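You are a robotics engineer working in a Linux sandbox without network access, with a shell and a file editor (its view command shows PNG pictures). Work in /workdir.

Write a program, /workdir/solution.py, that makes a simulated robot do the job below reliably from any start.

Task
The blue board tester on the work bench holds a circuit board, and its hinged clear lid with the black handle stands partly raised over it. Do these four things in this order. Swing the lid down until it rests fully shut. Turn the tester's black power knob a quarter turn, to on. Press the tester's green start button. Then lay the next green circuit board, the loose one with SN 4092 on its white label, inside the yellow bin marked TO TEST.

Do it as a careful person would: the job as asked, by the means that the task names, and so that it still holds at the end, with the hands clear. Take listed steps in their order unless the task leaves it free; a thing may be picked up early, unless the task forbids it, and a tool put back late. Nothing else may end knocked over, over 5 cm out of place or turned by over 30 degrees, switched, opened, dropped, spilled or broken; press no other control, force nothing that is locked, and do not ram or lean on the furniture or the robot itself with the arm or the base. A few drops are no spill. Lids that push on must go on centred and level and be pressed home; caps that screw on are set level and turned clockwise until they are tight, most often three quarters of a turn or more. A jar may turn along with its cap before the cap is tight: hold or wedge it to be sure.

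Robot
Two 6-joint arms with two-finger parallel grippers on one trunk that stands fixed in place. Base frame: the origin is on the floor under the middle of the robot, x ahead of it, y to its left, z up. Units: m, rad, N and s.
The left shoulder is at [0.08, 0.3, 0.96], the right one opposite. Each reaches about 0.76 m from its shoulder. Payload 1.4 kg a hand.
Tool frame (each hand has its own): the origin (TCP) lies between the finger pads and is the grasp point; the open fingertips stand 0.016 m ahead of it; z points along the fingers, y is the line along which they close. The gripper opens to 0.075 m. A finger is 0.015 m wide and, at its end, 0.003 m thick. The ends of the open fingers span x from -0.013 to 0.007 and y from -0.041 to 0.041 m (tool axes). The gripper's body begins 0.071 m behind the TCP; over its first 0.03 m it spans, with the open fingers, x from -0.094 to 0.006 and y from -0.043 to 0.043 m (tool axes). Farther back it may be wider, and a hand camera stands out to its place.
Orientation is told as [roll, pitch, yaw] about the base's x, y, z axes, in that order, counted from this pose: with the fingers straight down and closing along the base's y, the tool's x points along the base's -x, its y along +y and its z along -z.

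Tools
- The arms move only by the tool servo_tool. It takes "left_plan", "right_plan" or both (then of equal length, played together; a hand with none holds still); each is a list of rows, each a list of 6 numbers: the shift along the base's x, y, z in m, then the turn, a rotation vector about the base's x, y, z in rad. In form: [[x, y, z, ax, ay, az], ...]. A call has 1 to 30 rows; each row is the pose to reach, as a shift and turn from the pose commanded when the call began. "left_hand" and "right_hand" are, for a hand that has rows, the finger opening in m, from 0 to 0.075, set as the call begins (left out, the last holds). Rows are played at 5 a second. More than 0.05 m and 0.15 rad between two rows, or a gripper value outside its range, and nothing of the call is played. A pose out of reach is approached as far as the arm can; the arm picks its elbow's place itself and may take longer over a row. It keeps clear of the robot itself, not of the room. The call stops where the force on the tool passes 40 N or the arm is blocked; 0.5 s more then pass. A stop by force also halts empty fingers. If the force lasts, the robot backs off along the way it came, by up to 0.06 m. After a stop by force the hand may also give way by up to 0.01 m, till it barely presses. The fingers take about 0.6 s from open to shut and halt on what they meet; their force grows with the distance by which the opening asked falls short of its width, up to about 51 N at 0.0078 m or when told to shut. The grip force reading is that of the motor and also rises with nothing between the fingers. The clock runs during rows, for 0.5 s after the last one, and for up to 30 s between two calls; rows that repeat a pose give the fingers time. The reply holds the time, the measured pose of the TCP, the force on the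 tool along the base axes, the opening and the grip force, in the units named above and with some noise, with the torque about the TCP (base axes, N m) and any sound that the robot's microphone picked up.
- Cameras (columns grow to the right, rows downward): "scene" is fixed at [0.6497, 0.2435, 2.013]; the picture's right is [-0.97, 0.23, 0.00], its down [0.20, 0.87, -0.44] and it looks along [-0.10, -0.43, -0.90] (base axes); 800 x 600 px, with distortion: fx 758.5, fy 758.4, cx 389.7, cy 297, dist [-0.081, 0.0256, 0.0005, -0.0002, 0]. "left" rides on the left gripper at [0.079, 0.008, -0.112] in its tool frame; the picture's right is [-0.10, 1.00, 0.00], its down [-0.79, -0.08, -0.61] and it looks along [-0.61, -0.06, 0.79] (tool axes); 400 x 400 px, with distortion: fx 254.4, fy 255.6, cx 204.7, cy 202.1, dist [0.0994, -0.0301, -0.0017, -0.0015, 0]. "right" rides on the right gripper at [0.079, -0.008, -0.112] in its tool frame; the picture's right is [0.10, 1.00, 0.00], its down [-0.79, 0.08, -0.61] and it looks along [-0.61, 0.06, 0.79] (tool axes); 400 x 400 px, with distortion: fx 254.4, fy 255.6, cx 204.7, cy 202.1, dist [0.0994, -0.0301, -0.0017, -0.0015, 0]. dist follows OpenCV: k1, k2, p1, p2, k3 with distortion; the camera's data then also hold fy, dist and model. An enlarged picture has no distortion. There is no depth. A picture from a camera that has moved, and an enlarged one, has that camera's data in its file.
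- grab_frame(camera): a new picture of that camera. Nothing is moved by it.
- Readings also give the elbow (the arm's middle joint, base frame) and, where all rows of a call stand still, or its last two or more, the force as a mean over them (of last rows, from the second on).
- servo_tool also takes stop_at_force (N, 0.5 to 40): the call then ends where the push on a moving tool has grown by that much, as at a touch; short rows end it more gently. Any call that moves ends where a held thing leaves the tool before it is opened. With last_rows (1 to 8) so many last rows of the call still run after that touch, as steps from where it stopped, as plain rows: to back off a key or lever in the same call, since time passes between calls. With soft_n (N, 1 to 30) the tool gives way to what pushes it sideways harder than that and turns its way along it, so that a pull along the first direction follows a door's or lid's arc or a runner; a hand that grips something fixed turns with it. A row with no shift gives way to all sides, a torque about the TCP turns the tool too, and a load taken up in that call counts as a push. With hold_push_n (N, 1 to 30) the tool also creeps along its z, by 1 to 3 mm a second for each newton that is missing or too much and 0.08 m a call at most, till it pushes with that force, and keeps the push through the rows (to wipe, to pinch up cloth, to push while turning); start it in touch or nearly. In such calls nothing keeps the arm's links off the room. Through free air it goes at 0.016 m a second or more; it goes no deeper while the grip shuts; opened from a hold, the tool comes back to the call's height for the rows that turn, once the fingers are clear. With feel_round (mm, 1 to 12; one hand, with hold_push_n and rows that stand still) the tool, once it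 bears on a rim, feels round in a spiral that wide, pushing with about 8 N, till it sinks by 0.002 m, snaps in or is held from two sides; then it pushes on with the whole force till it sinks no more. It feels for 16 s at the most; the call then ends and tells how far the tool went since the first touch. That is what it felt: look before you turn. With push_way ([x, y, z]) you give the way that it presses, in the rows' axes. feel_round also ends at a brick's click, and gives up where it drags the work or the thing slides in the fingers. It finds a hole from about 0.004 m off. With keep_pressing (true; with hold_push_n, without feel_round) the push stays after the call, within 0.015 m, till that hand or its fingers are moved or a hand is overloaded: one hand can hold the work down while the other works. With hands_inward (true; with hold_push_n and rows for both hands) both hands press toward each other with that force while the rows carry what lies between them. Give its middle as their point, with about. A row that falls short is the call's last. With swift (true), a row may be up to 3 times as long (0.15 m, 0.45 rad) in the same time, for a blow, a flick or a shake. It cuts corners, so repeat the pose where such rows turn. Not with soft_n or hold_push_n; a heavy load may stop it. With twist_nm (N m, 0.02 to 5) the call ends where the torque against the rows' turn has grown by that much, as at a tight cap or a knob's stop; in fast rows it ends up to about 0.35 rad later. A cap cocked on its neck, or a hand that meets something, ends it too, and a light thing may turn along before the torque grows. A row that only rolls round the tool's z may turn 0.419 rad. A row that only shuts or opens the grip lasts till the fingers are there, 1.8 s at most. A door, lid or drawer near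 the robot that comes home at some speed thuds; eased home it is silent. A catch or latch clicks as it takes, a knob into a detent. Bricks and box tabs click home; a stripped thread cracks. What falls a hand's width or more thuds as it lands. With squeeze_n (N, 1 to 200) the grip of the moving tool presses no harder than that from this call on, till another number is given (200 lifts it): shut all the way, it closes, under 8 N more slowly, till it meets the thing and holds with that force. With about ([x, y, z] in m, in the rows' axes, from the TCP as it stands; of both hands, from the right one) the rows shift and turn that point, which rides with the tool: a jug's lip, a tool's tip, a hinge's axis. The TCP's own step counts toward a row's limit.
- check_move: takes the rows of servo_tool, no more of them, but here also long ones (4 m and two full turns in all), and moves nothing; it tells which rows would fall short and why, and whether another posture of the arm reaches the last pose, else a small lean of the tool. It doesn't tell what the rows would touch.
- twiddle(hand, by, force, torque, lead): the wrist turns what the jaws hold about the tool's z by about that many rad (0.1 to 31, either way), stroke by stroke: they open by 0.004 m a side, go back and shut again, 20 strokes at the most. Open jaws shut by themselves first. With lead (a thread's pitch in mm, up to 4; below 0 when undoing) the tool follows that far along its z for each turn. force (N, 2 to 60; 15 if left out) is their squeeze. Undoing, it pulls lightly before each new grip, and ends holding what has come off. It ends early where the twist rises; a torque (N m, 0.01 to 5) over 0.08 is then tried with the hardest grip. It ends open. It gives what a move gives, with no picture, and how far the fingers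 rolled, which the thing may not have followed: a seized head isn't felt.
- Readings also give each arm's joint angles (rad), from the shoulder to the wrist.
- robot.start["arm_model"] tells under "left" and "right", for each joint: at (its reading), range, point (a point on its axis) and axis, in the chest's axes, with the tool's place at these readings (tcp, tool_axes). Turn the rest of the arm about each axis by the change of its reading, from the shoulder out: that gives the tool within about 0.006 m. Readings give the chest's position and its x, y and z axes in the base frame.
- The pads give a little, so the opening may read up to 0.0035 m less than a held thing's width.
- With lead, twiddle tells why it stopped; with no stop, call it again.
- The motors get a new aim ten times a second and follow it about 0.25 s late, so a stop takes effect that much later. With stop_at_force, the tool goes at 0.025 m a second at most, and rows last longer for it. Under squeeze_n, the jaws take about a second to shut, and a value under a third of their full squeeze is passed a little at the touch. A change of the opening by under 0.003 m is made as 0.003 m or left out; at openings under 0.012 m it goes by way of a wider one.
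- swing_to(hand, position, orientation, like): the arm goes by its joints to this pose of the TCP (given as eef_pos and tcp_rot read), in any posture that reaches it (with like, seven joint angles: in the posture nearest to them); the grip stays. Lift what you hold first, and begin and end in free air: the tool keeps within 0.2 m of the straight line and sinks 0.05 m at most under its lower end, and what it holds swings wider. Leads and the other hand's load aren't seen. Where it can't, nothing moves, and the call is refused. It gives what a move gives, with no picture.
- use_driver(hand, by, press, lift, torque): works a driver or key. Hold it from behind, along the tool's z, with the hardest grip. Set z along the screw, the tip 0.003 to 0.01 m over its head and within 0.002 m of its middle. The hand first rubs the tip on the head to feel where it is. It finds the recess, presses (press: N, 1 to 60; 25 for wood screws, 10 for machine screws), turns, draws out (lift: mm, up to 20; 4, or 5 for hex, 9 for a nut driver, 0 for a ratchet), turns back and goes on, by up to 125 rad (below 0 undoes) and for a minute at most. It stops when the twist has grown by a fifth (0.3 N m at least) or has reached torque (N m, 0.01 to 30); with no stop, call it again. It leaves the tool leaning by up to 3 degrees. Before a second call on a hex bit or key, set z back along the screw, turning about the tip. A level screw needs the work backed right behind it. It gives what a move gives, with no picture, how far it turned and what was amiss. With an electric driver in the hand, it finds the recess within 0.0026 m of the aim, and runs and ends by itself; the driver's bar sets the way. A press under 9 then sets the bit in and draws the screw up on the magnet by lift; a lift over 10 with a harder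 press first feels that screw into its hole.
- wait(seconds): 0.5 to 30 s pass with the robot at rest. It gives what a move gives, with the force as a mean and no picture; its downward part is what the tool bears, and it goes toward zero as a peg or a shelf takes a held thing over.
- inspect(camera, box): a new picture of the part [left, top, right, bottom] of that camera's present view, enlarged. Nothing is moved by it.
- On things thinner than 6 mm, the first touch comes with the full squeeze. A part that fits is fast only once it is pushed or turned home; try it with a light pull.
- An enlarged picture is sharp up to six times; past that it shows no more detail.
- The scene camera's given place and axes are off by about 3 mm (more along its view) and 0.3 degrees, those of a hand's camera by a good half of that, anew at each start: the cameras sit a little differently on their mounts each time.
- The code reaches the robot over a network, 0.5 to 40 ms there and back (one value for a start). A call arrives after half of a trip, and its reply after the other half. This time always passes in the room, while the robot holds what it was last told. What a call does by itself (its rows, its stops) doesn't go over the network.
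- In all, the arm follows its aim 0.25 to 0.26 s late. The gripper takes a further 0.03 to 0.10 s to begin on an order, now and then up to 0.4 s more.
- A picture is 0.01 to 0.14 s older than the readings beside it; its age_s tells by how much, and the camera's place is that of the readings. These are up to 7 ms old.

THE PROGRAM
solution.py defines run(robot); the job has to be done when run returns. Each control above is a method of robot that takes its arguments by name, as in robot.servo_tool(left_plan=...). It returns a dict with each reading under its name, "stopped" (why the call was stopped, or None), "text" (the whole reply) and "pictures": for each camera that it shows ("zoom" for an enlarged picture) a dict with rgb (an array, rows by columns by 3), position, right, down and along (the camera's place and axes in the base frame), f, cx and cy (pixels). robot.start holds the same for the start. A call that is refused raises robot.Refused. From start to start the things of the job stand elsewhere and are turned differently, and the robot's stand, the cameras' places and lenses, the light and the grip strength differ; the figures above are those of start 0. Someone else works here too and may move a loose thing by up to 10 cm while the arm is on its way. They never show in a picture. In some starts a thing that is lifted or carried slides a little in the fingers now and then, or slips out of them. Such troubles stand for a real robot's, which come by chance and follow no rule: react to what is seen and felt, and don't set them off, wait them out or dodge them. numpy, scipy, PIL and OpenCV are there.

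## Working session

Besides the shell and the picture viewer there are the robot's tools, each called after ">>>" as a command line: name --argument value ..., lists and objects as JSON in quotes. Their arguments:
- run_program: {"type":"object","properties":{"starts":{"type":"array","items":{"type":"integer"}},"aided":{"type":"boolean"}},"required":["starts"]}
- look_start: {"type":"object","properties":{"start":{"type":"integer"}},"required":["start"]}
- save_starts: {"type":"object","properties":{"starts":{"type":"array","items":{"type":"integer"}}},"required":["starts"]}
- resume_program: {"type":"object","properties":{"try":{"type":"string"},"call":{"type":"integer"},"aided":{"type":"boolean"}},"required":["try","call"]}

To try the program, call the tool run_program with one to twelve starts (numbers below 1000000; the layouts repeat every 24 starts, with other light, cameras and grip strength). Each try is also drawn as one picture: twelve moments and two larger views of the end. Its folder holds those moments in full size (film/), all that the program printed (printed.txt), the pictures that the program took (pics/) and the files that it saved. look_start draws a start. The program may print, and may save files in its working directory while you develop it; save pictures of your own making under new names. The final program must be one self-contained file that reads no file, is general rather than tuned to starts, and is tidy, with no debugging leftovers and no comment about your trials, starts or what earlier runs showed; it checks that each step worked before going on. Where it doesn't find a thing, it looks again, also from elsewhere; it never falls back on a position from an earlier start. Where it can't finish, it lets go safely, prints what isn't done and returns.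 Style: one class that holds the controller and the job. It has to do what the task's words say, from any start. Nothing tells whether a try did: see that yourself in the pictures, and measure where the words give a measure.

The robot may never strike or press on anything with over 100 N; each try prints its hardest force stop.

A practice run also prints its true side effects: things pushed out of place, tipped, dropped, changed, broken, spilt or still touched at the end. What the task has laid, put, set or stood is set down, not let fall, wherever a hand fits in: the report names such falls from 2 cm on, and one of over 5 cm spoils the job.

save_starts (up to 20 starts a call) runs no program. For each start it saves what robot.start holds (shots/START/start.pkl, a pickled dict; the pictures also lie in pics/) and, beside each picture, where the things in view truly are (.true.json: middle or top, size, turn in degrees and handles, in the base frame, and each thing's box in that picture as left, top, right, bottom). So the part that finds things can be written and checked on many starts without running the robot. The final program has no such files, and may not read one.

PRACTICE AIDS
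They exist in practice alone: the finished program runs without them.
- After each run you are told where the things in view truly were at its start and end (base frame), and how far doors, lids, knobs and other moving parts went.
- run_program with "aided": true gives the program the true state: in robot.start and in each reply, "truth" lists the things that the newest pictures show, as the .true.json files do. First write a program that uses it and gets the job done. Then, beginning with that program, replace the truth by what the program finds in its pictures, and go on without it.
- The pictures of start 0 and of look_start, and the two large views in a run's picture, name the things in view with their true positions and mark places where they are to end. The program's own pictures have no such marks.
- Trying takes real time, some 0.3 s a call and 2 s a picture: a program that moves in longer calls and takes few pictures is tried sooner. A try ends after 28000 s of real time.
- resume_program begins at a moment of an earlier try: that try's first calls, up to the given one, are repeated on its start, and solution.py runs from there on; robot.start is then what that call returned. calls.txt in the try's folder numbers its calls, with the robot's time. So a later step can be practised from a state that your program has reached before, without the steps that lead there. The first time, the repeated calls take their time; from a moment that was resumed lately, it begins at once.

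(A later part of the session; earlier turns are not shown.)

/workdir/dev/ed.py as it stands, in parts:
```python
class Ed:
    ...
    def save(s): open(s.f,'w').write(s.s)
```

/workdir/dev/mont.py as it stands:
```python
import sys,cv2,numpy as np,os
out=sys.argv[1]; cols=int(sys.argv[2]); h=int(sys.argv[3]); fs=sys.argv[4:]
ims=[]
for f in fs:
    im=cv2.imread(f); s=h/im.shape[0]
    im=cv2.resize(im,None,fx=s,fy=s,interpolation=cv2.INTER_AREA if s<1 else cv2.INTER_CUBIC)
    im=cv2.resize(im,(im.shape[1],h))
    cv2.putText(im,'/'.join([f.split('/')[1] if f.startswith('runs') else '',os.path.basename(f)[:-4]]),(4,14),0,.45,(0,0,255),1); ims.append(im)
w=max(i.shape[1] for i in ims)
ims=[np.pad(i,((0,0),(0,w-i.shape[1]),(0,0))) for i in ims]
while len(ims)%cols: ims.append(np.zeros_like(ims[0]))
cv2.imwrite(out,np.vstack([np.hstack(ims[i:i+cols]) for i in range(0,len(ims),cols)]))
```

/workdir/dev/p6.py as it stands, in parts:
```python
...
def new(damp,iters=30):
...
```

>>> run_program --starts '[992940,872341,840470,919239,992368,811913,965274,943171,932204,857469,957958,874967]'

```text
start 992940: the program ran to its end; ended at 206 s after 106 calls; force stops 0; side effects: none; picture: runs/050_start992940/film.png
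truly, at the start (base frame, m): tester lid middle [0.812, 0.15, 1.056], turned to 35.0 degrees (shut 0.0, open 100.0); tester power switch middle [0.647, 0.06, 0.966], turned to 0.0 degrees (shut 0.0, open 90.0); green start button middle [0.645, 0.24, 0.961], slid to -0.0 (shut 0.0, open 0.004); circuit board middle [0.372, -0.02, 0.887], turned -87.0 degrees; test bin top [0.525, -0.06, 0.884], turned 91.0 degrees; to test bin middle [0.525, -0.06, 0.91], turned 91.0 degrees; circuit board middle [0.668, -0.198, 0.918], turned 179.0 degrees; circuit board middle [0.668, -0.31, 0.918], turned 180.0 degrees; circuit board middle [0.668, -0.422, 0.918], turned -180.0 degrees
truly, at the end (base frame, m): tester lid middle [0.793, 0.15, 0.998], turned to 0.0 degrees (shut 0.0, open 100.0); tester power switch middle [0.647, 0.06, 0.966], turned to 90.0 degrees (shut 0.0, open 90.0); green start button middle [0.645, 0.24, 0.961], slid to -0.0 (shut 0.0, open 0.004); circuit board middle [0.531, -0.04, 0.891], turned -179.0 degrees; test bin top [0.525, -0.06, 0.884], turned 91.0 degrees; drive switch middle [0.495, -0.735, 0.909], turned to 0.0 degrees (shut 0.0, open 90.0)
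truly, parts that move: tester lid turns from 0 (shut) to 100 (open) degrees: 35 at the start, -0 to 35 on the way, 0 at the end; tester power switch turns from 0 (shut) to 90 (open) degrees: 0 at the start, 0 to 90 on the way, 90 at the end; green start button slides from 0 (shut) to 4 (open) mm: -0 at the start, -0 to 4 on the way, -0 at the end; drive switch turns from 0 (shut) to 90 (open) degrees: 0 at the start, 0 to 0 on the way, 0 at the end

start 872341: the program ran to its end; ended at 176 s after 97 calls; force stops 0; side effects: none; picture: runs/050_start872341/film.png
truly, at the start (base frame, m): tester lid middle [0.812, -0.15, 1.056], turned to 35.0 degrees (shut 0.0, open 100.0); tester power switch middle [0.647, -0.24, 0.966], turned to 0.0 degrees (shut 0.0, open 90.0); green start button middle [0.645, -0.06, 0.961], slid to -0.0 (shut 0.0, open 0.004); circuit board middle [0.452, -0.045, 0.887], turned 63.0 degrees; test bin top [0.459, -0.219, 0.884], turned -26.0 degrees; to test bin middle [0.459, -0.219, 0.91], turned -26.0 degrees; passed bin middle [0.68, 0.35, 0.91], turned -180.0 degrees; circuit board middle [0.668, -0.498, 0.918], turned 179.0 degrees; yellow read button middle [0.745, 0.222, 0.914], slid to -0.0 (shut 0.0, open 0.004); rework bin middle [0.68, 0.485, 0.91], turned -180.0 degrees
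truly, at the end (base frame, m): tester lid middle [0.793, -0.15, 0.998], turned to 0.0 degrees (shut 0.0, open 100.0); tester power switch middle [0.647, -0.24, 0.966], turned to 90.0 degrees (shut 0.0, open 90.0); green start button middle [0.645, -0.06, 0.961], slid to -0.0 (shut 0.0, open 0.004); circuit board middle [0.473, -0.225, 0.891], turned 63.0 degrees; test bin top [0.459, -0.219, 0.884], turned -26.0 degrees; to test bin middle [0.459, -0.219, 0.91], turned -26.0 degrees
truly, parts that move: tester lid turns from 0 (shut) to 100 (open) degrees: 35 at the start, -0 to 35 on the way, 0 at the end; tester power switch turns from 0 (shut) to 90 (open) degrees: 0 at the start, 0 to 90 on the way, 90 at the end; green start button slides from 0 (shut) to 4 (open) mm: -0 at the start, -0 to 4 on the way, -0 at the end; yellow read button slides from 0 (shut) to 4 (open) mm: -0 at the start, -0 to -0 on the way, -0 at the end

start 840470: the program ran to its end; ended at 165 s after 96 calls; force stops 0; side effects: none; picture: runs/050_start840470/film.png
truly, at the start (base frame, m): tester lid middle [0.812, -0.25, 1.056], turned to 35.0 degrees (shut 0.0, open 100.0); tester power switch middle [0.647, -0.34, 0.966], turned to 0.0 degrees (shut 0.0, open 90.0); green start button middle [0.645, -0.16, 0.961], slid to -0.0 (shut 0.0, open 0.004); circuit board middle [0.373, -0.072, 0.887], turned 179.0 degrees; test bin top [0.468, -0.288, 0.884], turned 138.0 degrees; to test bin middle [0.468, -0.288, 0.91], turned 138.0 degrees; rework bin middle [0.68, 0.385, 0.91], turned -180.0 degrees; circuit board middle [0.668, -0.598, 0.918], turned 179.0 degrees
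truly, at the end (base frame, m): tester lid middle [0.793, -0.25, 0.998], turned to 0.0 degrees (shut 0.0, open 100.0); tester power switch middle [0.647, -0.34, 0.966], turned to 89.7 degrees (shut 0.0, open 90.0); green start button middle [0.645, -0.16, 0.961], slid to -0.0 (shut 0.0, open 0.004); circuit board middle [0.454, -0.279, 0.891], turned -132.0 degrees; test bin top [0.468, -0.288, 0.884], turned 138.0 degrees; to test bin middle [0.468, -0.288, 0.91], turned 138.0 degrees
truly, parts that move: tester lid turns from 0 (shut) to 100 (open) degrees: 35 at the start, -0 to 35 on the way, 0 at the end; tester power switch turns from 0 (shut) to 90 (open) degrees: 0 at the start, 0 to 89.7 on the way, 89.7 at the end; green start button slides from 0 (shut) to 4 (open) mm: -0 at the start, -0 to 4 on the way, -0 at the end; yellow read button slides from 0 (shut) to 4 (open) mm: -0 at the start, -0 to -0 on the way, -0 at the end

start 919239: the program ran to its end; ended at 196 s after 102 calls; force stops 0; side effects: none; picture: runs/050_start919239/film.png
truly, at the start (base frame, m): tester lid middle [0.812, -0.25, 1.056], turned to 35.0 degrees (shut 0.0, open 100.0); tester power switch middle [0.647, -0.34, 0.966], turned to 0.0 degrees (shut 0.0, open 90.0); green start button middle [0.645, -0.16, 0.961], slid to -0.0 (shut 0.0, open 0.004); circuit board middle [0.443, 0.059, 0.887], turned -39.0 degrees; test bin top [0.529, -0.344, 0.884], turned 98.0 degrees; to test bin middle [0.529, -0.344, 0.91], turned 98.0 degrees; passed bin middle [0.68, 0.25, 0.91], turned -180.0 degrees; rework bin middle [0.68, 0.385, 0.91], turned -180.0 degrees
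truly, at the end (base frame, m): tester lid middle [0.793, -0.25, 0.998], turned to 0.0 degrees (shut 0.0, open 100.0); tester power switch middle [0.647, -0.34, 0.966], turned to 89.9 degrees (shut 0.0, open 90.0); green start button middle [0.645, -0.16, 0.961], slid to -0.0 (shut 0.0, open 0.004); circuit board middle [0.538, -0.358, 0.891], turned -84.0 degrees; test bin top [0.529, -0.344, 0.884], turned 98.0 degrees; to test bin middle [0.529, -0.344, 0.91], turned 98.0 degrees
truly, parts that move: tester lid turns from 0 (shut) to 100 (open) degrees: 35 at the start, -0 to 35 on the way, 0 at the end; tester power switch turns from 0 (shut) to 90 (open) degrees: 0 at the start, 0 to 89.9 on the way, 89.9 at the end; green start button slides from 0 (shut) to 4 (open) mm: -0 at the start, -0 to 4 on the way, -0 at the end; yellow read button slides from 0 (shut) to 4 (open) mm: -0 at the start, -0 to -0 on the way, -0 at the end

start 992368: the program ran to its end; ended at 199 s after 105 calls; force stops 0; side effects: none; picture: runs/050_start992368/film.png
truly, at the start (base frame, m): tester lid middle [0.812, 0.15, 1.056], turned to 35.0 degrees (shut 0.0, open 100.0); tester power switch middle [0.647, 0.06, 0.966], turned to 0.0 degrees (shut 0.0, open 90.0); green start button middle [0.645, 0.24, 0.961], slid to -0.0 (shut 0.0, open 0.004); circuit board middle [0.538, 0.377, 0.887], turned 64.0 degrees; test bin top [0.456, 0.1, 0.884], turned 112.0 degrees; to test bin middle [0.456, 0.1, 0.91], turned 112.0 degrees; circuit board middle [0.668, -0.198, 0.918], turned 179.0 degrees; circuit board middle [0.668, -0.31, 0.918], turned 180.0 degrees
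truly, at the end (base frame, m): tester lid middle [0.793, 0.15, 0.998], turned to 0.0 degrees (shut 0.0, open 100.0); tester power switch middle [0.647, 0.06, 0.966], turned to 89.9 degrees (shut 0.0, open 90.0); green start button middle [0.645, 0.24, 0.961], slid to -0.0 (shut 0.0, open 0.004); circuit board middle [0.466, 0.088, 0.891], turned 22.0 degrees; test bin top [0.456, 0.1, 0.884], turned 112.0 degrees; white near button middle [0.394, -0.73, 0.904], slid to -0.0 (shut 0.0, open 0.004); black far button middle [0.394, -0.78, 0.904], slid to -0.0 (shut 0.0, open 0.004); drive switch middle [0.495, -0.735, 0.909], turned to 0.0 degrees (shut 0.0, open 90.0); clamp switch middle [0.495, -0.81, 0.909], turned to 0.0 degrees (shut 0.0, open 90.0)
truly, parts that move: tester lid turns from 0 (shut) to 100 (open) degrees: 35 at the start, -0 to 35 on the way, 0 at the end; tester power switch turns from 0 (shut) to 90 (open) degrees: 0 at the start, 0 to 89.9 on the way, 89.9 at the end; green start button slides from 0 (shut) to 4 (open) mm: -0 at the start, -0 to 4 on the way, -0 at the end; yellow read button slides from 0 (shut) to 4 (open) mm: -0 at the start, -0 to -0 on the way, -0 at the end; white near button slides from 0 (shut) to 4 (open) mm: -0 at the start, -0 to -0 on the way, -0 at the end; black far button slides from 0 (shut) to 4 (open) mm: -0 at the start, -0 to -0 on the way, -0 at the end; drive switch turns from 0 (shut) to 90 (open) degrees: 0 at the start, 0 to 0 on the way, 0 at the end; clamp switch turns from 0 (shut) to 90 (open) degrees: 0 at the start, 0 to 0 on the way, 0 at the end

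start 811913: the program ran to its end; ended at 193 s after 100 calls; force stops 0; side effects: none; picture: runs/050_start811913/film.png
truly, at the start (base frame, m): tester lid middle [0.812, -0.25, 1.056], turned to 35.0 degrees (shut 0.0, open 100.0); tester power switch middle [0.647, -0.34, 0.966], turned to 0.0 degrees (shut 0.0, open 90.0); green start button middle [0.645, -0.16, 0.961], slid to -0.0 (shut 0.0, open 0.004); circuit board middle [0.519, 0.053, 0.887], turned -138.0 degrees; test bin top [0.536, -0.167, 0.884], turned 94.0 degrees; to test bin middle [0.536, -0.167, 0.91], turned 94.0 degrees; passed bin middle [0.68, 0.25, 0.91], turned -180.0 degrees; rework bin middle [0.68, 0.385, 0.91], turned -180.0 degrees
truly, at the end (base frame, m): tester lid middle [0.793, -0.25, 0.998], turned to 0.0 degrees (shut 0.0, open 100.0); tester power switch middle [0.647, -0.34, 0.966], turned to 90.0 degrees (shut 0.0, open 90.0); green start button middle [0.645, -0.16, 0.961], slid to -0.0 (shut 0.0, open 0.004); circuit board middle [0.546, -0.149, 0.891], turned -176.0 degrees; test bin top [0.536, -0.167, 0.884], turned 94.0 degrees
truly, parts that move: tester lid turns from 0 (shut) to 100 (open) degrees: 35 at the start, -0 to 35 on the way, 0 at the end; tester power switch turns from 0 (shut) to 90 (open) degrees: 0 at the start, 0 to 90 on the way, 90 at the end; green start button slides from 0 (shut) to 4 (open) mm: -0 at the start, -0 to 4 on the way, -0 at the end; yellow read button slides from 0 (shut) to 4 (open) mm: -0 at the start, -0 to -0 on the way, -0 at the end

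start 965274: the program ran to its end; ended at 204 s after 114 calls; force stops 0; side effects: none; picture: runs/050_start965274/film.png
truly, at the start (base frame, m): tester lid middle [0.812, 0.15, 1.056], turned to 35.0 degrees (shut 0.0, open 100.0); tester power switch middle [0.647, 0.06, 0.966], turned to 0.0 degrees (shut 0.0, open 90.0); green start button middle [0.645, 0.24, 0.961], slid to -0.0 (shut 0.0, open 0.004); circuit board middle [0.389, 0.466, 0.887], turned -3.0 degrees; test bin top [0.464, 0.111, 0.884], turned -34.0 degrees; to test bin middle [0.464, 0.111, 0.91], turned -34.0 degrees; circuit board middle [0.668, -0.198, 0.918], turned 179.0 degrees; circuit board middle [0.668, -0.31, 0.918], turned 180.0 degrees
truly, at the end (base frame, m): tester lid middle [0.793, 0.15, 0.998], turned to 0.0 degrees (shut 0.0, open 100.0); tester power switch middle [0.647, 0.06, 0.966], turned to 89.6 degrees (shut 0.0, open 90.0); green start button middle [0.645, 0.24, 0.961], slid to -0.0 (shut 0.0, open 0.004); circuit board middle [0.474, 0.103, 0.891], turned 55.0 degrees; test bin top [0.464, 0.111, 0.884], turned -34.0 degrees; white near button middle [0.394, -0.73, 0.904], slid to -0.0 (shut 0.0, open 0.004); black far button middle [0.394, -0.78, 0.904], slid to -0.0 (shut 0.0, open 0.004); drive switch middle [0.495, -0.735, 0.909], turned to 0.0 degrees (shut 0.0, open 90.0); clamp switch middle [0.495, -0.81, 0.909], turned to 0.0 degrees (shut 0.0, open 90.0)
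truly, parts that move: tester lid turns from 0 (shut) to 100 (open) degrees: 35 at the start, -0 to 35 on the way, 0 at the end; tester power switch turns from 0 (shut) to 90 (open) degrees: 0 at the start, 0 to 89.6 on the way, 89.6 at the end; green start button slides from 0 (shut) to 4 (open) mm: -0 at the start, -0 to 4 on the way, -0 at the end; yellow read button slides from 0 (shut) to 4 (open) mm: -0 at the start, -0 to -0 on the way, -0 at the end; white near button slides from 0 (shut) to 4 (open) mm: -0 at the start, -0 to -0 on the way, -0 at the end; black far button slides from 0 (shut) to 4 (open) mm: -0 at the start, -0 to -0 on the way, -0 at the end; drive switch turns from 0 (shut) to 90 (open) degrees: 0 at the start, 0 to 0 on the way, 0 at the end; clamp switch turns from 0 (shut) to 90 (open) degrees: 0 at the start, 0 to 0 on the way, 0 at the end

start 943171: the program ran to its end; ended at 188 s after 100 calls; force stops 0; side effects: none; picture: runs/050_start943171/film.png
truly, at the start (base frame, m): tester lid middle [0.812, -0.1, 1.056], turned to 35.0 degrees (shut 0.0, open 100.0); tester power switch middle [0.647, -0.19, 0.966], turned to 0.0 degrees (shut 0.0, open 90.0); green start button middle [0.645, -0.01, 0.961], slid to -0.0 (shut 0.0, open 0.004); circuit board middle [0.374, -0.186, 0.887], turned 136.0 degrees; test bin top [0.423, -0.493, 0.884], turned 151.0 degrees; to test bin middle [0.423, -0.493, 0.91], turned 151.0 degrees; passed bin middle [0.68, 0.4, 0.91], turned -180.0 degrees; circuit board middle [0.668, -0.448, 0.918], turned 179.0 degrees; yellow read button middle [0.745, 0.272, 0.914], slid to -0.0 (shut 0.0, open 0.004)
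truly, at the end (base frame, m): tester lid middle [0.793, -0.1, 0.998], turned to 0.0 degrees (shut 0.0, open 100.0); tester power switch middle [0.647, -0.19, 0.966], turned to 90.0 degrees (shut 0.0, open 90.0); green start button middle [0.645, -0.01, 0.961], slid to -0.0 (shut 0.0, open 0.004); circuit board middle [0.423, -0.493, 0.891], turned -120.0 degrees; test bin top [0.423, -0.493, 0.884], turned 151.0 degrees; to test bin middle [0.423, -0.493, 0.91], turned 151.0 degrees
truly, parts that move: tester lid turns from 0 (shut) to 100 (open) degrees: 35 at the start, -0 to 35 on the way, 0 at the end; tester power switch turns from 0 (shut) to 90 (open) degrees: 0 at the start, 0 to 90 on the way, 90 at the end; green start button slides from 0 (shut) to 4 (open) mm: -0 at the start, -0 to 4 on the way, -0 at the end; yellow read button slides from 0 (shut) to 4 (open) mm: -0 at the start, -0 to -0 on the way, -0 at the end

start 932204: the program ran to its end; ended at 189 s after 101 calls; force stops 0; side effects: none; picture: runs/050_start932204/film.png
truly, at the start (base frame, m): tester lid middle [0.812, -0.1, 1.056], turned to 35.0 degrees (shut 0.0, open 100.0); tester power switch middle [0.647, -0.19, 0.966], turned to 0.0 degrees (shut 0.0, open 90.0); green start button middle [0.645, -0.01, 0.961], slid to -0.0 (shut 0.0, open 0.004); circuit board middle [0.428, -0.017, 0.887], turned -3.0 degrees; test bin top [0.466, -0.389, 0.884], turned 33.0 degrees; to test bin middle [0.466, -0.389, 0.91], turned 33.0 degrees; passed bin middle [0.68, 0.4, 0.91], turned -180.0 degrees; circuit board middle [0.668, -0.448, 0.918], turned 179.0 degrees; rework bin middle [0.68, 0.535, 0.91], turned -180.0 degrees
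truly, at the end (base frame, m): tester lid middle [0.793, -0.1, 0.998], turned to 0.0 degrees (shut 0.0, open 100.0); tester power switch middle [0.647, -0.19, 0.966], turned to 90.0 degrees (shut 0.0, open 90.0); green start button middle [0.645, -0.01, 0.961], slid to -0.0 (shut 0.0, open 0.004); circuit board middle [0.454, -0.401, 0.891], turned -56.0 degrees; test bin top [0.466, -0.389, 0.884], turned 33.0 degrees; to test bin middle [0.466, -0.389, 0.91], turned 33.0 degrees
truly, parts that move: tester lid turns from 0 (shut) to 100 (open) degrees: 35 at the start, -0 to 35 on the way, 0 at the end; tester power switch turns from 0 (shut) to 90 (open) degrees: 0 at the start, 0 to 90 on the way, 90 at the end; green start button slides from 0 (shut) to 4 (open) mm: -0 at the start, -0 to 4 on the way, -0 at the end; yellow read button slides from 0 (shut) to 4 (open) mm: -0 at the start, -0 to -0 on the way, -0 at the end

start 857469: the program ran to its end; ended at 217 s after 115 calls; force stops 0; side effects: none; picture: runs/050_start857469/film.png
truly, at the start (base frame, m): tester lid middle [0.812, 0.35, 1.056], turned to 35.0 degrees (shut 0.0, open 100.0); tester power switch middle [0.647, 0.26, 0.966], turned to 0.0 degrees (shut 0.0, open 90.0); green start button middle [0.645, 0.44, 0.961], slid to -0.0 (shut 0.0, open 0.004); circuit board middle [0.432, 0.202, 0.887], turned 81.0 degrees; test bin top [0.477, 0.051, 0.884], turned 82.0 degrees; to test bin middle [0.477, 0.051, 0.91], turned 82.0 degrees; circuit board middle [0.668, -0.222, 0.918], turned -180.0 degrees; circuit board middle [0.668, -0.334, 0.918], turned -180.0 degrees; circuit board middle [0.668, -0.11, 0.918], turned 180.0 degrees; circuit board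 middle [0.668, 0.002, 0.918], turned 179.0 degrees
truly, at the end (base frame, m): tester lid middle [0.793, 0.35, 0.998], turned to 0.0 degrees (shut 0.0, open 100.0); tester power switch middle [0.647, 0.26, 0.966], turned to 89.6 degrees (shut 0.0, open 90.0); green start button middle [0.645, 0.44, 0.961], slid to -0.0 (shut 0.0, open 0.004); circuit board middle [0.482, 0.052, 0.891], turned 171.0 degrees; test bin top [0.477, 0.051, 0.884], turned 82.0 degrees; white near button middle [0.394, -0.53, 0.904], slid to -0.0 (shut 0.0, open 0.004); black far button middle [0.394, -0.58, 0.904], slid to -0.0 (shut 0.0, open 0.004); red stop button middle [0.405, -0.695, 0.918], slid to 0.0 (shut 0.0, open 0.007); drive switch middle [0.495, -0.535, 0.909], turned to 0.0 degrees (shut 0.0, open 90.0)
truly, parts that move: tester lid turns from 0 (shut) to 100 (open) degrees: 35 at the start, -0 to 35 on the way, 0 at the end; tester power switch turns from 0 (shut) to 90 (open) degrees: 0 at the start, 0 to 89.6 on the way, 89.6 at the end; green start button slides from 0 (shut) to 4 (open) mm: -0 at the start, -0 to 4 on the way, -0 at the end; yellow read button slides from 0 (shut) to 4 (open) mm: -0 at the start, -0 to -0 on the way, -0 at the end; drive switch turns from 0 (shut) to 90 (open) degrees: 0 at the start, 0 to 0 on the way, 0 at the end; clamp switch turns from 0 (shut) to 90 (open) degrees: 0 at the start, 0 to 0 on the way, 0 at the end; white near button slides from 0 (shut) to 4 (open) mm: -0 at the start, -0 to -0 on the way, -0 at the end; black far button slides from 0 (shut) to 4 (open) mm: -0 at the start, -0 to -0 on the way, -0 at the end

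start 957958: the program ran to its end; ended at 185 s after 101 calls; force stops 0; side effects: none; picture: runs/050_start957958/film.png
truly, at the start (base frame, m): tester lid middle [0.812, -0.25, 1.056], turned to 35.0 degrees (shut 0.0, open 100.0); tester power switch middle [0.647, -0.34, 0.966], turned to 0.0 degrees (shut 0.0, open 90.0); green start button middle [0.645, -0.16, 0.961], slid to -0.0 (shut 0.0, open 0.004); circuit board middle [0.51, 0.019, 0.887], turned 136.0 degrees; test bin top [0.507, -0.23, 0.884], turned -6.0 degrees; to test bin middle [0.507, -0.23, 0.91], turned -6.0 degrees; passed bin middle [0.68, 0.25, 0.91], turned -180.0 degrees; rework bin middle [0.68, 0.385, 0.91], turned -180.0 degrees
truly, at the end (base frame, m): tester lid middle [0.793, -0.25, 0.998], turned to 0.0 degrees (shut 0.0, open 100.0); tester power switch middle [0.647, -0.34, 0.966], turned to 89.8 degrees (shut 0.0, open 90.0); green start button middle [0.645, -0.16, 0.961], slid to -0.0 (shut 0.0, open 0.004); circuit board middle [0.507, -0.231, 0.891], turned 72.0 degrees; test bin top [0.506, -0.23, 0.884], turned -6.0 degrees; to test bin middle [0.506, -0.23, 0.91], turned -6.0 degrees
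truly, parts that move: tester lid turns from 0 (shut) to 100 (open) degrees: 35 at the start, -0 to 35 on the way, 0 at the end; tester power switch turns from 0 (shut) to 90 (open) degrees: 0 at the start, 0 to 89.8 on the way, 89.8 at the end; green start button slides from 0 (shut) to 4 (open) mm: -0 at the start, -0 to 4 on the way, -0 at the end; yellow read button slides from 0 (shut) to 4 (open) mm: -0 at the start, -0 to -0 on the way, -0 at the end

start 874967: the program ran to its end; ended at 205 s after 103 calls; force stops 0; side effects: none; picture: runs/050_start874967/film.png
truly, at the start (base frame, m): tester lid middle [0.812, -0.1, 1.056], turned to 35.0 degrees (shut 0.0, open 100.0); tester power switch middle [0.647, -0.19, 0.966], turned to 0.0 degrees (shut 0.0, open 90.0); green start button middle [0.645, -0.01, 0.961], slid to -0.0 (shut 0.0, open 0.004); circuit board middle [0.54, -0.002, 0.887], turned 119.0 degrees; test bin top [0.414, -0.184, 0.884], turned 48.0 degrees; to test bin middle [0.414, -0.184, 0.91], turned 48.0 degrees; circuit board middle [0.668, -0.448, 0.918], turned 179.0 degrees; passed bin middle [0.68, 0.4, 0.91], turned -180.0 degrees; circuit board middle [0.668, -0.56, 0.918], turned 180.0 degrees; yellow read button middle [0.745, 0.272, 0.914], slid to -0.0 (shut 0.0, open 0.004)
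truly, at the end (base frame, m): tester lid middle [0.793, -0.1, 0.998], turned to 0.0 degrees (shut 0.0, open 100.0); tester power switch middle [0.647, -0.19, 0.966], turned to 90.0 degrees (shut 0.0, open 90.0); green start button middle [0.645, -0.01, 0.961], slid to -0.0 (shut 0.0, open 0.004); circuit board middle [0.417, -0.189, 0.891], turned 138.0 degrees; test bin top [0.414, -0.184, 0.884], turned 48.0 degrees; to test bin middle [0.414, -0.184, 0.91], turned 48.0 degrees
truly, parts that move: tester lid turns from 0 (shut) to 100 (open) degrees: 35 at the start, -0 to 35 on the way, 0 at the end; tester power switch turns from 0 (shut) to 90 (open) degrees: 0 at the start, 0 to 90 on the way, 90 at the end; green start button slides from 0 (shut) to 4 (open) mm: -0 at the start, -0 to 4 on the way, -0 at the end; yellow read button slides from 0 (shut) to 4 (open) mm: -0 at the start, -0 to -0 on the way, -0 at the end
```

View /workdir/runs/049_start890281/film.png

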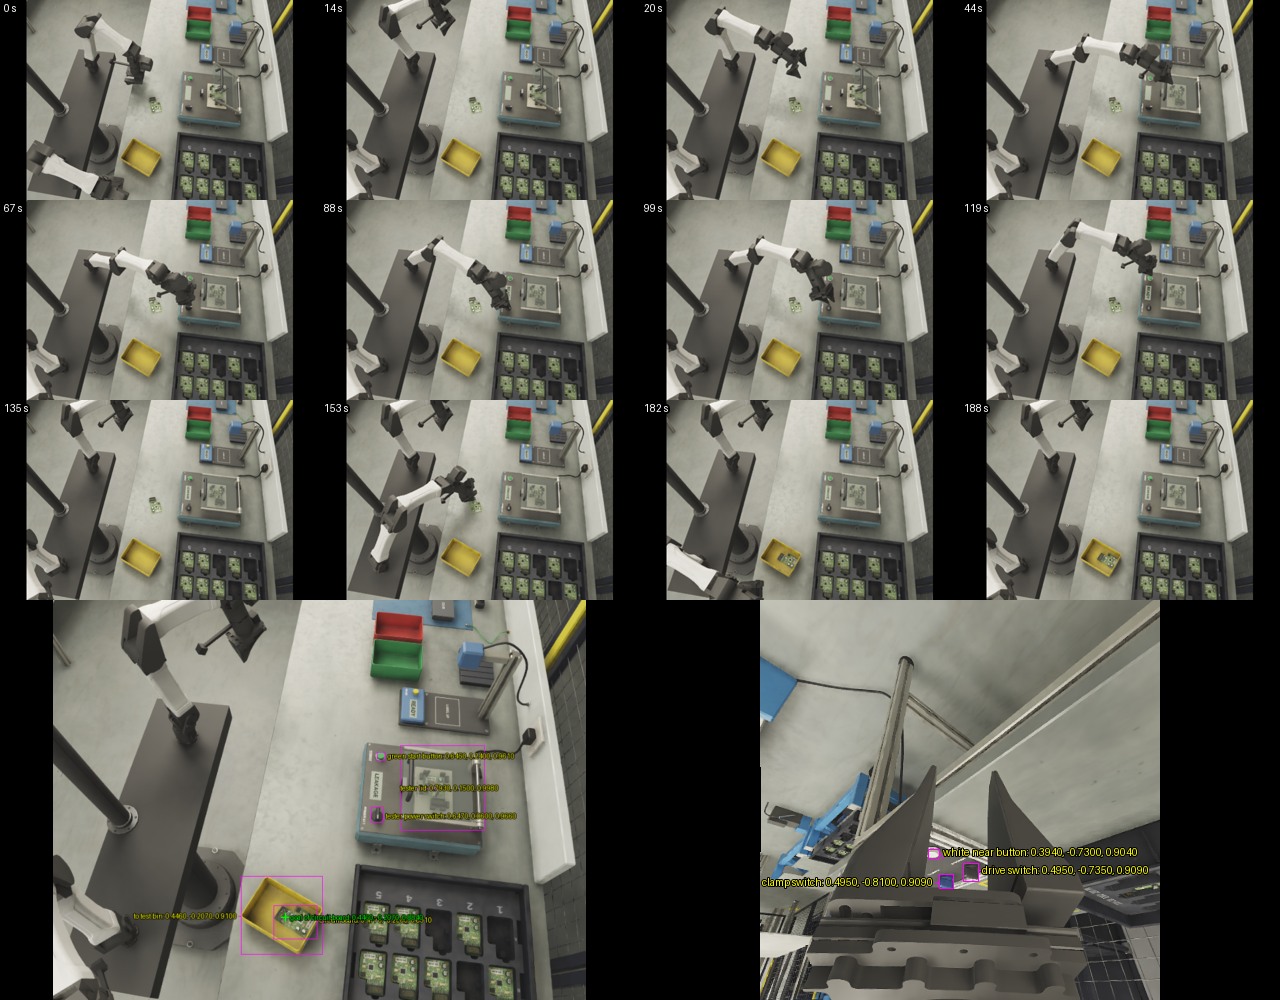

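```bash
cd /workdir/runs; for d in 049_* 050_*; do printf "%s printed=[%s] " $d "$(tr '\n' ' ' < $d/printed.txt)"; awk '{c=substr($4,1,2); s=s (c=="se"?"m":c=="gr"?"g":c=="in"?"Z":c=="sw"?"s":"?")} END{print s}' $d/calls.txt; done
```

```text
049_start811762 printed=[] mmmsmsgZggZZmsggZmmmmmmmmsggZZmmmmmgmgmmmmmmmmmmmmmsgZZmmmgmgmmmmmsgZmsgZgZmmgmmgmmmmmmgmggggmmmmmmsgZgZ
049_start813032 printed=[] mmmsmsgZggZZmsggZmmmmmmmmsggZZmmmgmgmmmmmmmmmmmmmmsgZZmmmgmgmmmmmmsgZmsgZgZmmmgmmgmmmmgmmggggmmmmmmsgZgZ
049_start817536 printed=[] mmmsmsgZggZZmsggZmmmmmmmmsggZZmmmgmgmmmmmmmmmmmsgZZmmmgmgmmmmmsgZmsgZgZmmgmmgmmmmgmggggmmmmmmsgZgZ
049_start828987 printed=[] mmmsmsgZggZZmsggZmmmmmmmmsggZZmmmmgmgmmmmmmmmmmmmmmsgZZmmmgmgmmmmmsgZmsgZgZmmmgmmgmmmmgmmggggmmmmmsgZgZ
049_start884812 printed=[] mmmsmsgZggZZmsggZmmmmmmmmsggZZmmmmgmmgmmmmmmmmmmmmsgZZmmmgmgmmmmmsgZmsgZgZmmgmmgmmmmgmggggmmmmmsgZgZ
049_start890281 printed=[] mmmsmsgZggZZmsggZmmmmmmmmsggZZmmmmgmmgmmmmmmmmmmmsgZZmmmgmgmmmmmsgZmsgZgZmmmgmmgmmmmmgmggggmmmmmmsgZgZ
049_start908330 printed=[] mmmsmsgZggZZmsggZmmmmmmmmmsggZZmmmgmgmmmmmmmmmmmmsgZZmmsmmsgmmmgmgmmmmmmmsgZmmsgZgZmmgmmgmmmmgmmggggmmmmmmmsgZgZ
049_start934039 printed=[] mmmsmsgZggZZmsggZmmmmmmmmsggZZmmmgmgmmmmmmmmmmmsgZZmmmgmgmmmmmsgZmsgZgZmmgmmgmmmmgmggggmmmmmsgZgZ
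049_start945342 printed=[] mmmsmsgZggZZmsggZmmmmmmmmsggZZmmmmmmgmgmmmmmmmmmmsgZZmmmgmgmmmmmsgZmsgZgZmmgmmgmmmmgmggggmmmmmsgZgZ
049_start978225 printed=[] mmmsmsgZggZZmsggZmmmmmmmmmsggZZmmmgmgmmmmmmmmmmmmmsgZZmmmgmgmmmmmsgZmsgZgZmmmgmmgmmmmgmggggmmmmmsgZgZ
049_start997181 printed=[] mmmsmsgZggZZmsggZmmmmmmmmsggZZmmmmmgmgmmmmmmmmmmmsgZZmmmgmgmmmmmsgZmsgZgZmmgmmgmmmmmmgmggggmmmmmmsgZgZ
049_start998819 printed=[] mmmsmsgZggZZmsggZmmmmmmmmmsggZZmmmgmgmmmmmmmmmmmmsgZZmmsmsgmmgmgmmmmmmsgZmsgZgZmmgmmgmmmmgmggggmmmmmmsgZgZ
050_start811913 printed=[] mmmsmsgZggZZmsggZmmmmmmmmsggZZmmmmgmgmmmmmmmmmmmsgZZmmmmgmgmmmmmsgZmsgZgZmmmgmmgmmmmgmggggmmmmmsgZgZ
050_start840470 printed=[] mmmsmsgZggZZmsggZmmmmmmmmsggZZmmmgmgmmmmmmmmmmsgZZmmmgmgmmmmmsgZmsgZgZmmgmmgmmmmgmggggmmmmmsgZgZ
050_start857469 printed=[] mmmsmsgZggZZmsggZmmmmmmmmsggZZmmmmgmgmmmmmmmmmmmsgZZmmmgmgmmmmmsgZmsgZgZmmmgmmgmmmmsgZgZmmmgmmgmmmmgmggggmmmmmsgZgZ
050_start872341 printed=[] mmmsmsgZggZZmsggZmmmmmmmmsggZZmmmgmgmmmmmmmmmmmsgZZmmmgmgmmmmmsgZmsgZgZmmgmmgmmmmgmggggmmmmmsgZgZ
050_start874967 printed=[] mmmsmsgZggZZmsggZmmmmmmmmmsggZZmmmmgmgmmmmmmmmmmmmsgZZmmmgmgmmmmmsgZmsgZgZmmmgmmgmmmmmgmggggmmmmmmsgZgZ
050_start919239 printed=[] mmmsmsgZggZZmsggZmmmmmmmmmsggZZmmmmgmgmmmmmmmmmmmmsgZZmmmgmgmmmmmsgZmsgZgZmmmgmmgmmmmmgmggggmmmmmsgZgZ
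050_start932204 printed=[] mmmsmsgZggZZmsggZmmmmmmmmmsggZZmmmgmgmmmmmmmmmmmmsgZZmmmgmgmmmmmmmsgZmsgZgZmmgmmgmmmmgmggggmmmmmsgZgZ
050_start943171 printed=[] mmmsmsgZggZZmsggZmmmmmmmmmsggZZmmmgmgmmmmmmmmmmmmsgZZmmmgmgmmmmmmsgZmsgZgZmmgmmgmmmmgmggggmmmmmsgZgZ
050_start957958 printed=[] mmmsmsgZggZZmsggZmmmmmmmmsggZZmmmmgmgmmmmmmmmmmmmsgZZmmmgmgmmmmmsgZmsgZgZmmgmmgmmmmmgmggggmmmmmmsgZgZ
050_start965274 printed=[] mmmsmsgZggZZmsggZmmmmmmmmsggZZmmmmgmgmmmmmmmmmmmmsgZZmmmgmgmmmmmsgZmsgZgZmmgmmgmmmsgZgZmmgmmgmmmmmgmggggmmmmmsgZgZ
050_start992368 printed=[] mmmsmsgZggZZmsggZmmmmmmmmmsggZZmmmmmmgmgmmmmmmmmmmmmmmsgZZmmmgmgmmmmmsgZmsgZgZmmgmmgmmmmgmggggmmmmmmsgZgZ
050_start992940 printed=[] mmmsmsgZggZZmsggZmmmmmmmmmsggZZmmmmmmgmmgmmmmmmmmmmmmmsgZZmmmgmgmmmmmsgZmsgZgZmmmgmmgmmmmmgmggggmmmmmsgZgZ
```

```bash
cd /workdir/runs; for d in 049_start908330 050_start965274 050_start857469; do ls $d/pics/*.png | tail -22 | xargs -n1 basename | tr '\n' ' '; echo; done
```

```text
069_zoom.png 070_zoom.png 079_left.png 084_left.png 087_left.png 098_left.png 099_zoom.png 104_scene.png 105_zoom.png 106_scene.png 107_zoom.png 111_left.png 114_left.png 120_left.png 124_left.png 125_left.png 126_scene.png 127_left.png 137_scene.png 138_zoom.png 139_scene.png 140_zoom.png 
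084_zoom.png 088_scene.png 089_zoom.png 090_scene.png 091_zoom.png 095_left.png 098_left.png 104_scene.png 105_zoom.png 106_scene.png 107_zoom.png 110_left.png 114_left.png 121_left.png 123_left.png 124_left.png 125_scene.png 126_left.png 134_scene.png 135_zoom.png 136_scene.png 137_zoom.png 
083_zoom.png 087_scene.png 088_zoom.png 089_scene.png 090_zoom.png 095_left.png 099_left.png 106_scene.png 107_zoom.png 108_scene.png 109_zoom.png 114_left.png 117_left.png 123_left.png 125_left.png 126_left.png 127_scene.png 128_left.png 136_scene.png 137_zoom.png 138_scene.png 139_zoom.png 
```

```bash
cd /workdir/runs; a=050_start965274/pics; b=050_start857469/pics; python3 ../dev/mont.py /tmp/m.png 4 360 $a/090_scene.png $a/095_left.png $a/098_left.png $a/106_scene.png $b/089_scene.png $b/095_left.png $b/099_left.png $b/108_scene.png
python3 - <<'E'
import glob
from PIL import Image, ImageDraw
ds=sorted(glob.glob('/workdir/runs/049_*')+glob.glob('/workdir/runs/050_*'))
W=Image.new('RGB',(8*230,3*230))
for i,d in enumerate(ds):
    z=sorted(glob.glob(d+'/pics/*_zoom.png'))[-2]
    im=Image.open(z).convert('RGB').resize((230,230),Image.LANCZOS); ImageDraw.Draw(im).text((3,3),d[-6:],fill=(255,0,0)); W.paste(im,((i%8)*230,(i//8)*230))
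W.save('/tmp/ends.png')
E
```

```text
(no output)
```

View /tmp/m.png

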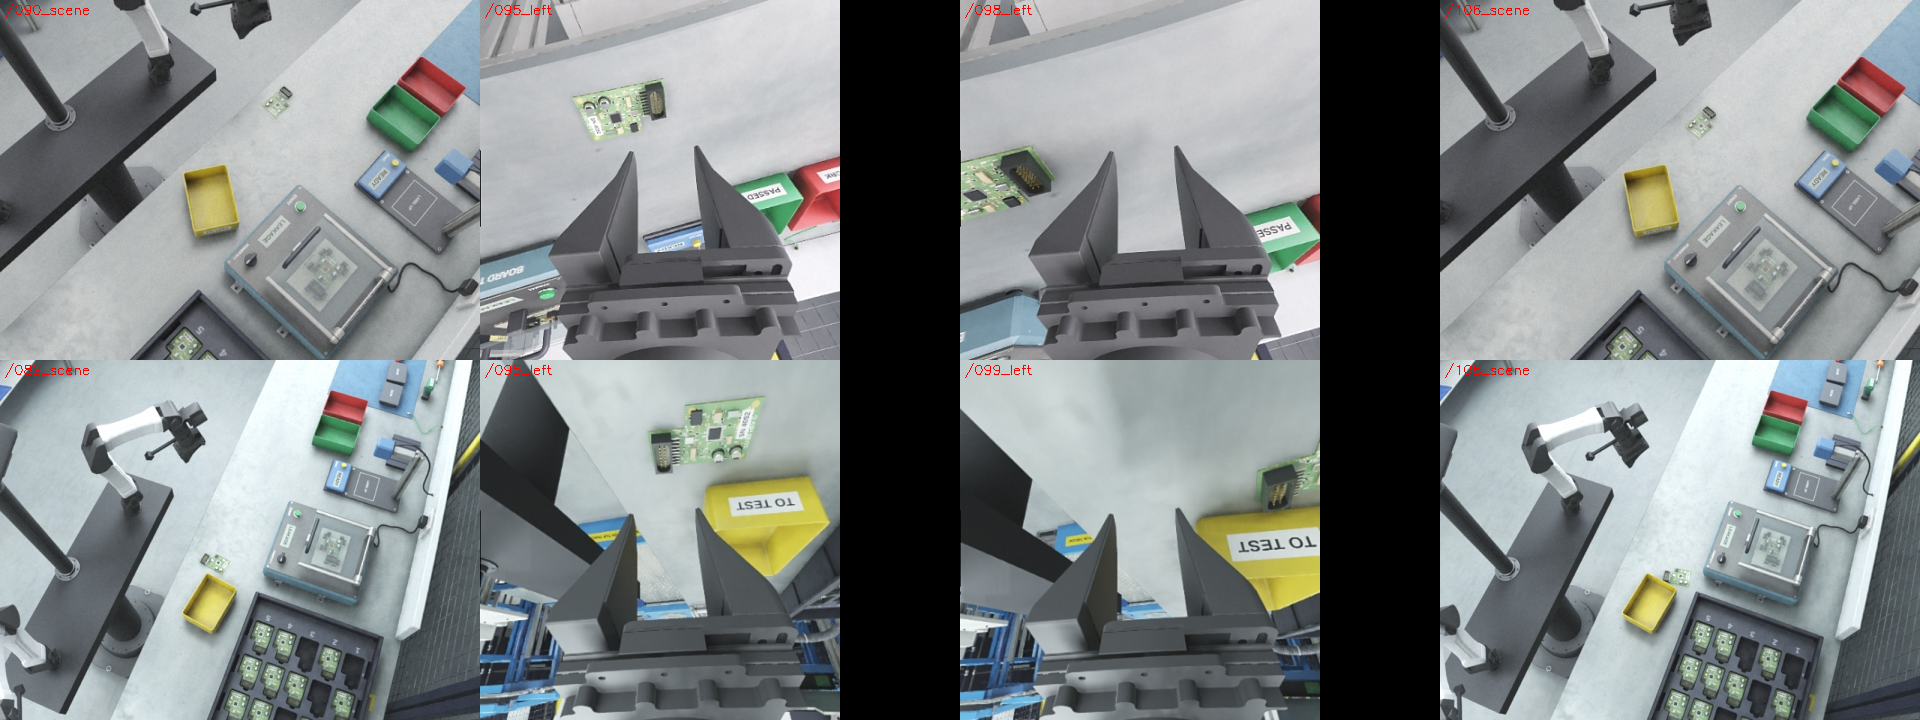

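View /tmp/ends.png

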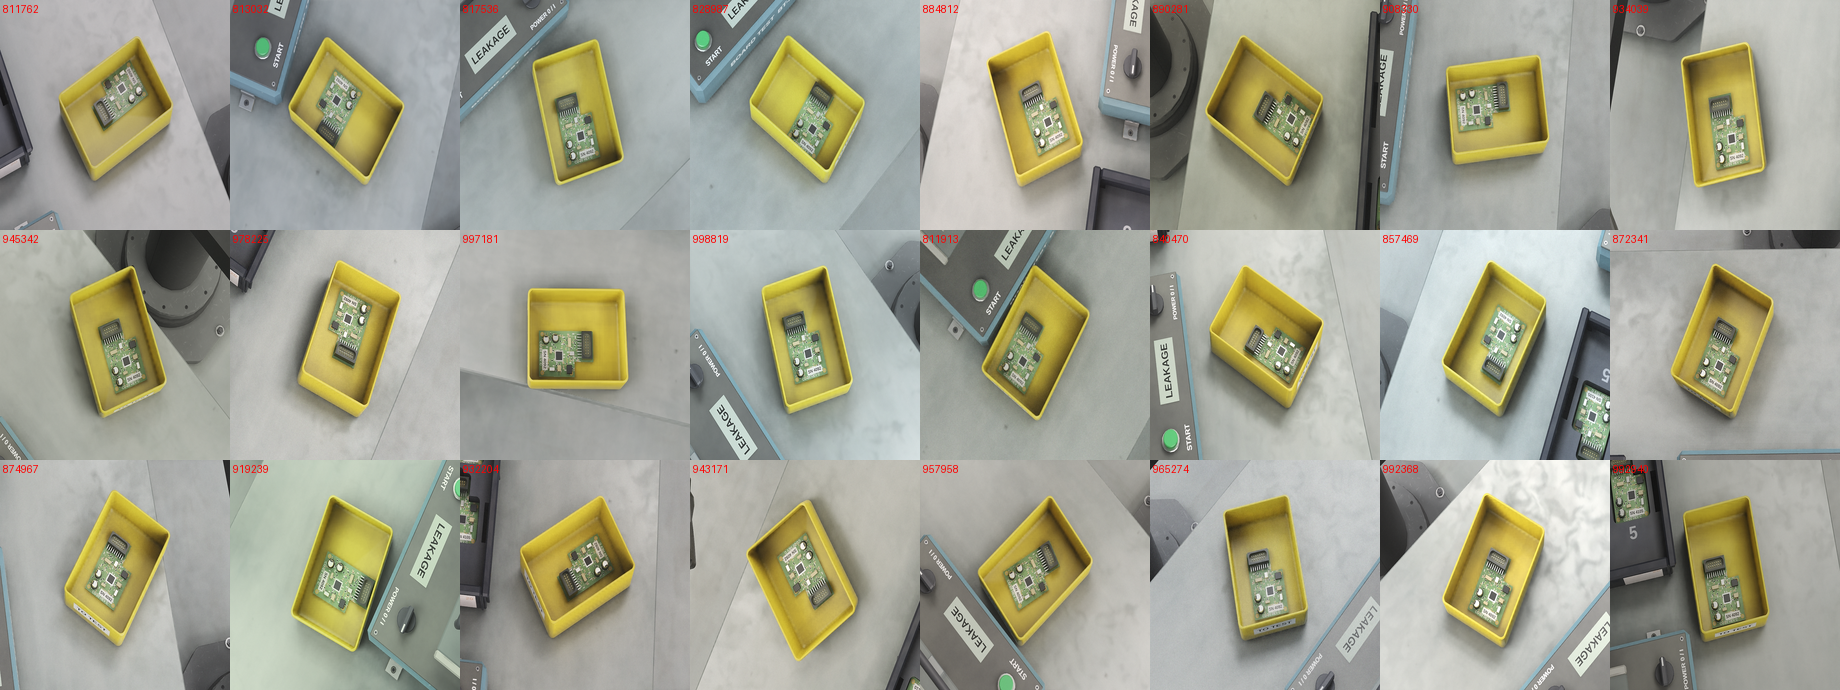

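```bash
cd /workdir; md5sum solution.py dev/main_049.py runs/050_start874967/solution.py runs/049_start817536/solution.py; grep -c '^class ' solution.py
```

```text
8cbf107deb983668cf5c7e58653a5e54  solution.py
8cbf107deb983668cf5c7e58653a5e54  dev/main_049.py
8cbf107deb983668cf5c7e58653a5e54  runs/050_start874967/solution.py
8cbf107deb983668cf5c7e58653a5e54  runs/049_start817536/solution.py
1
```

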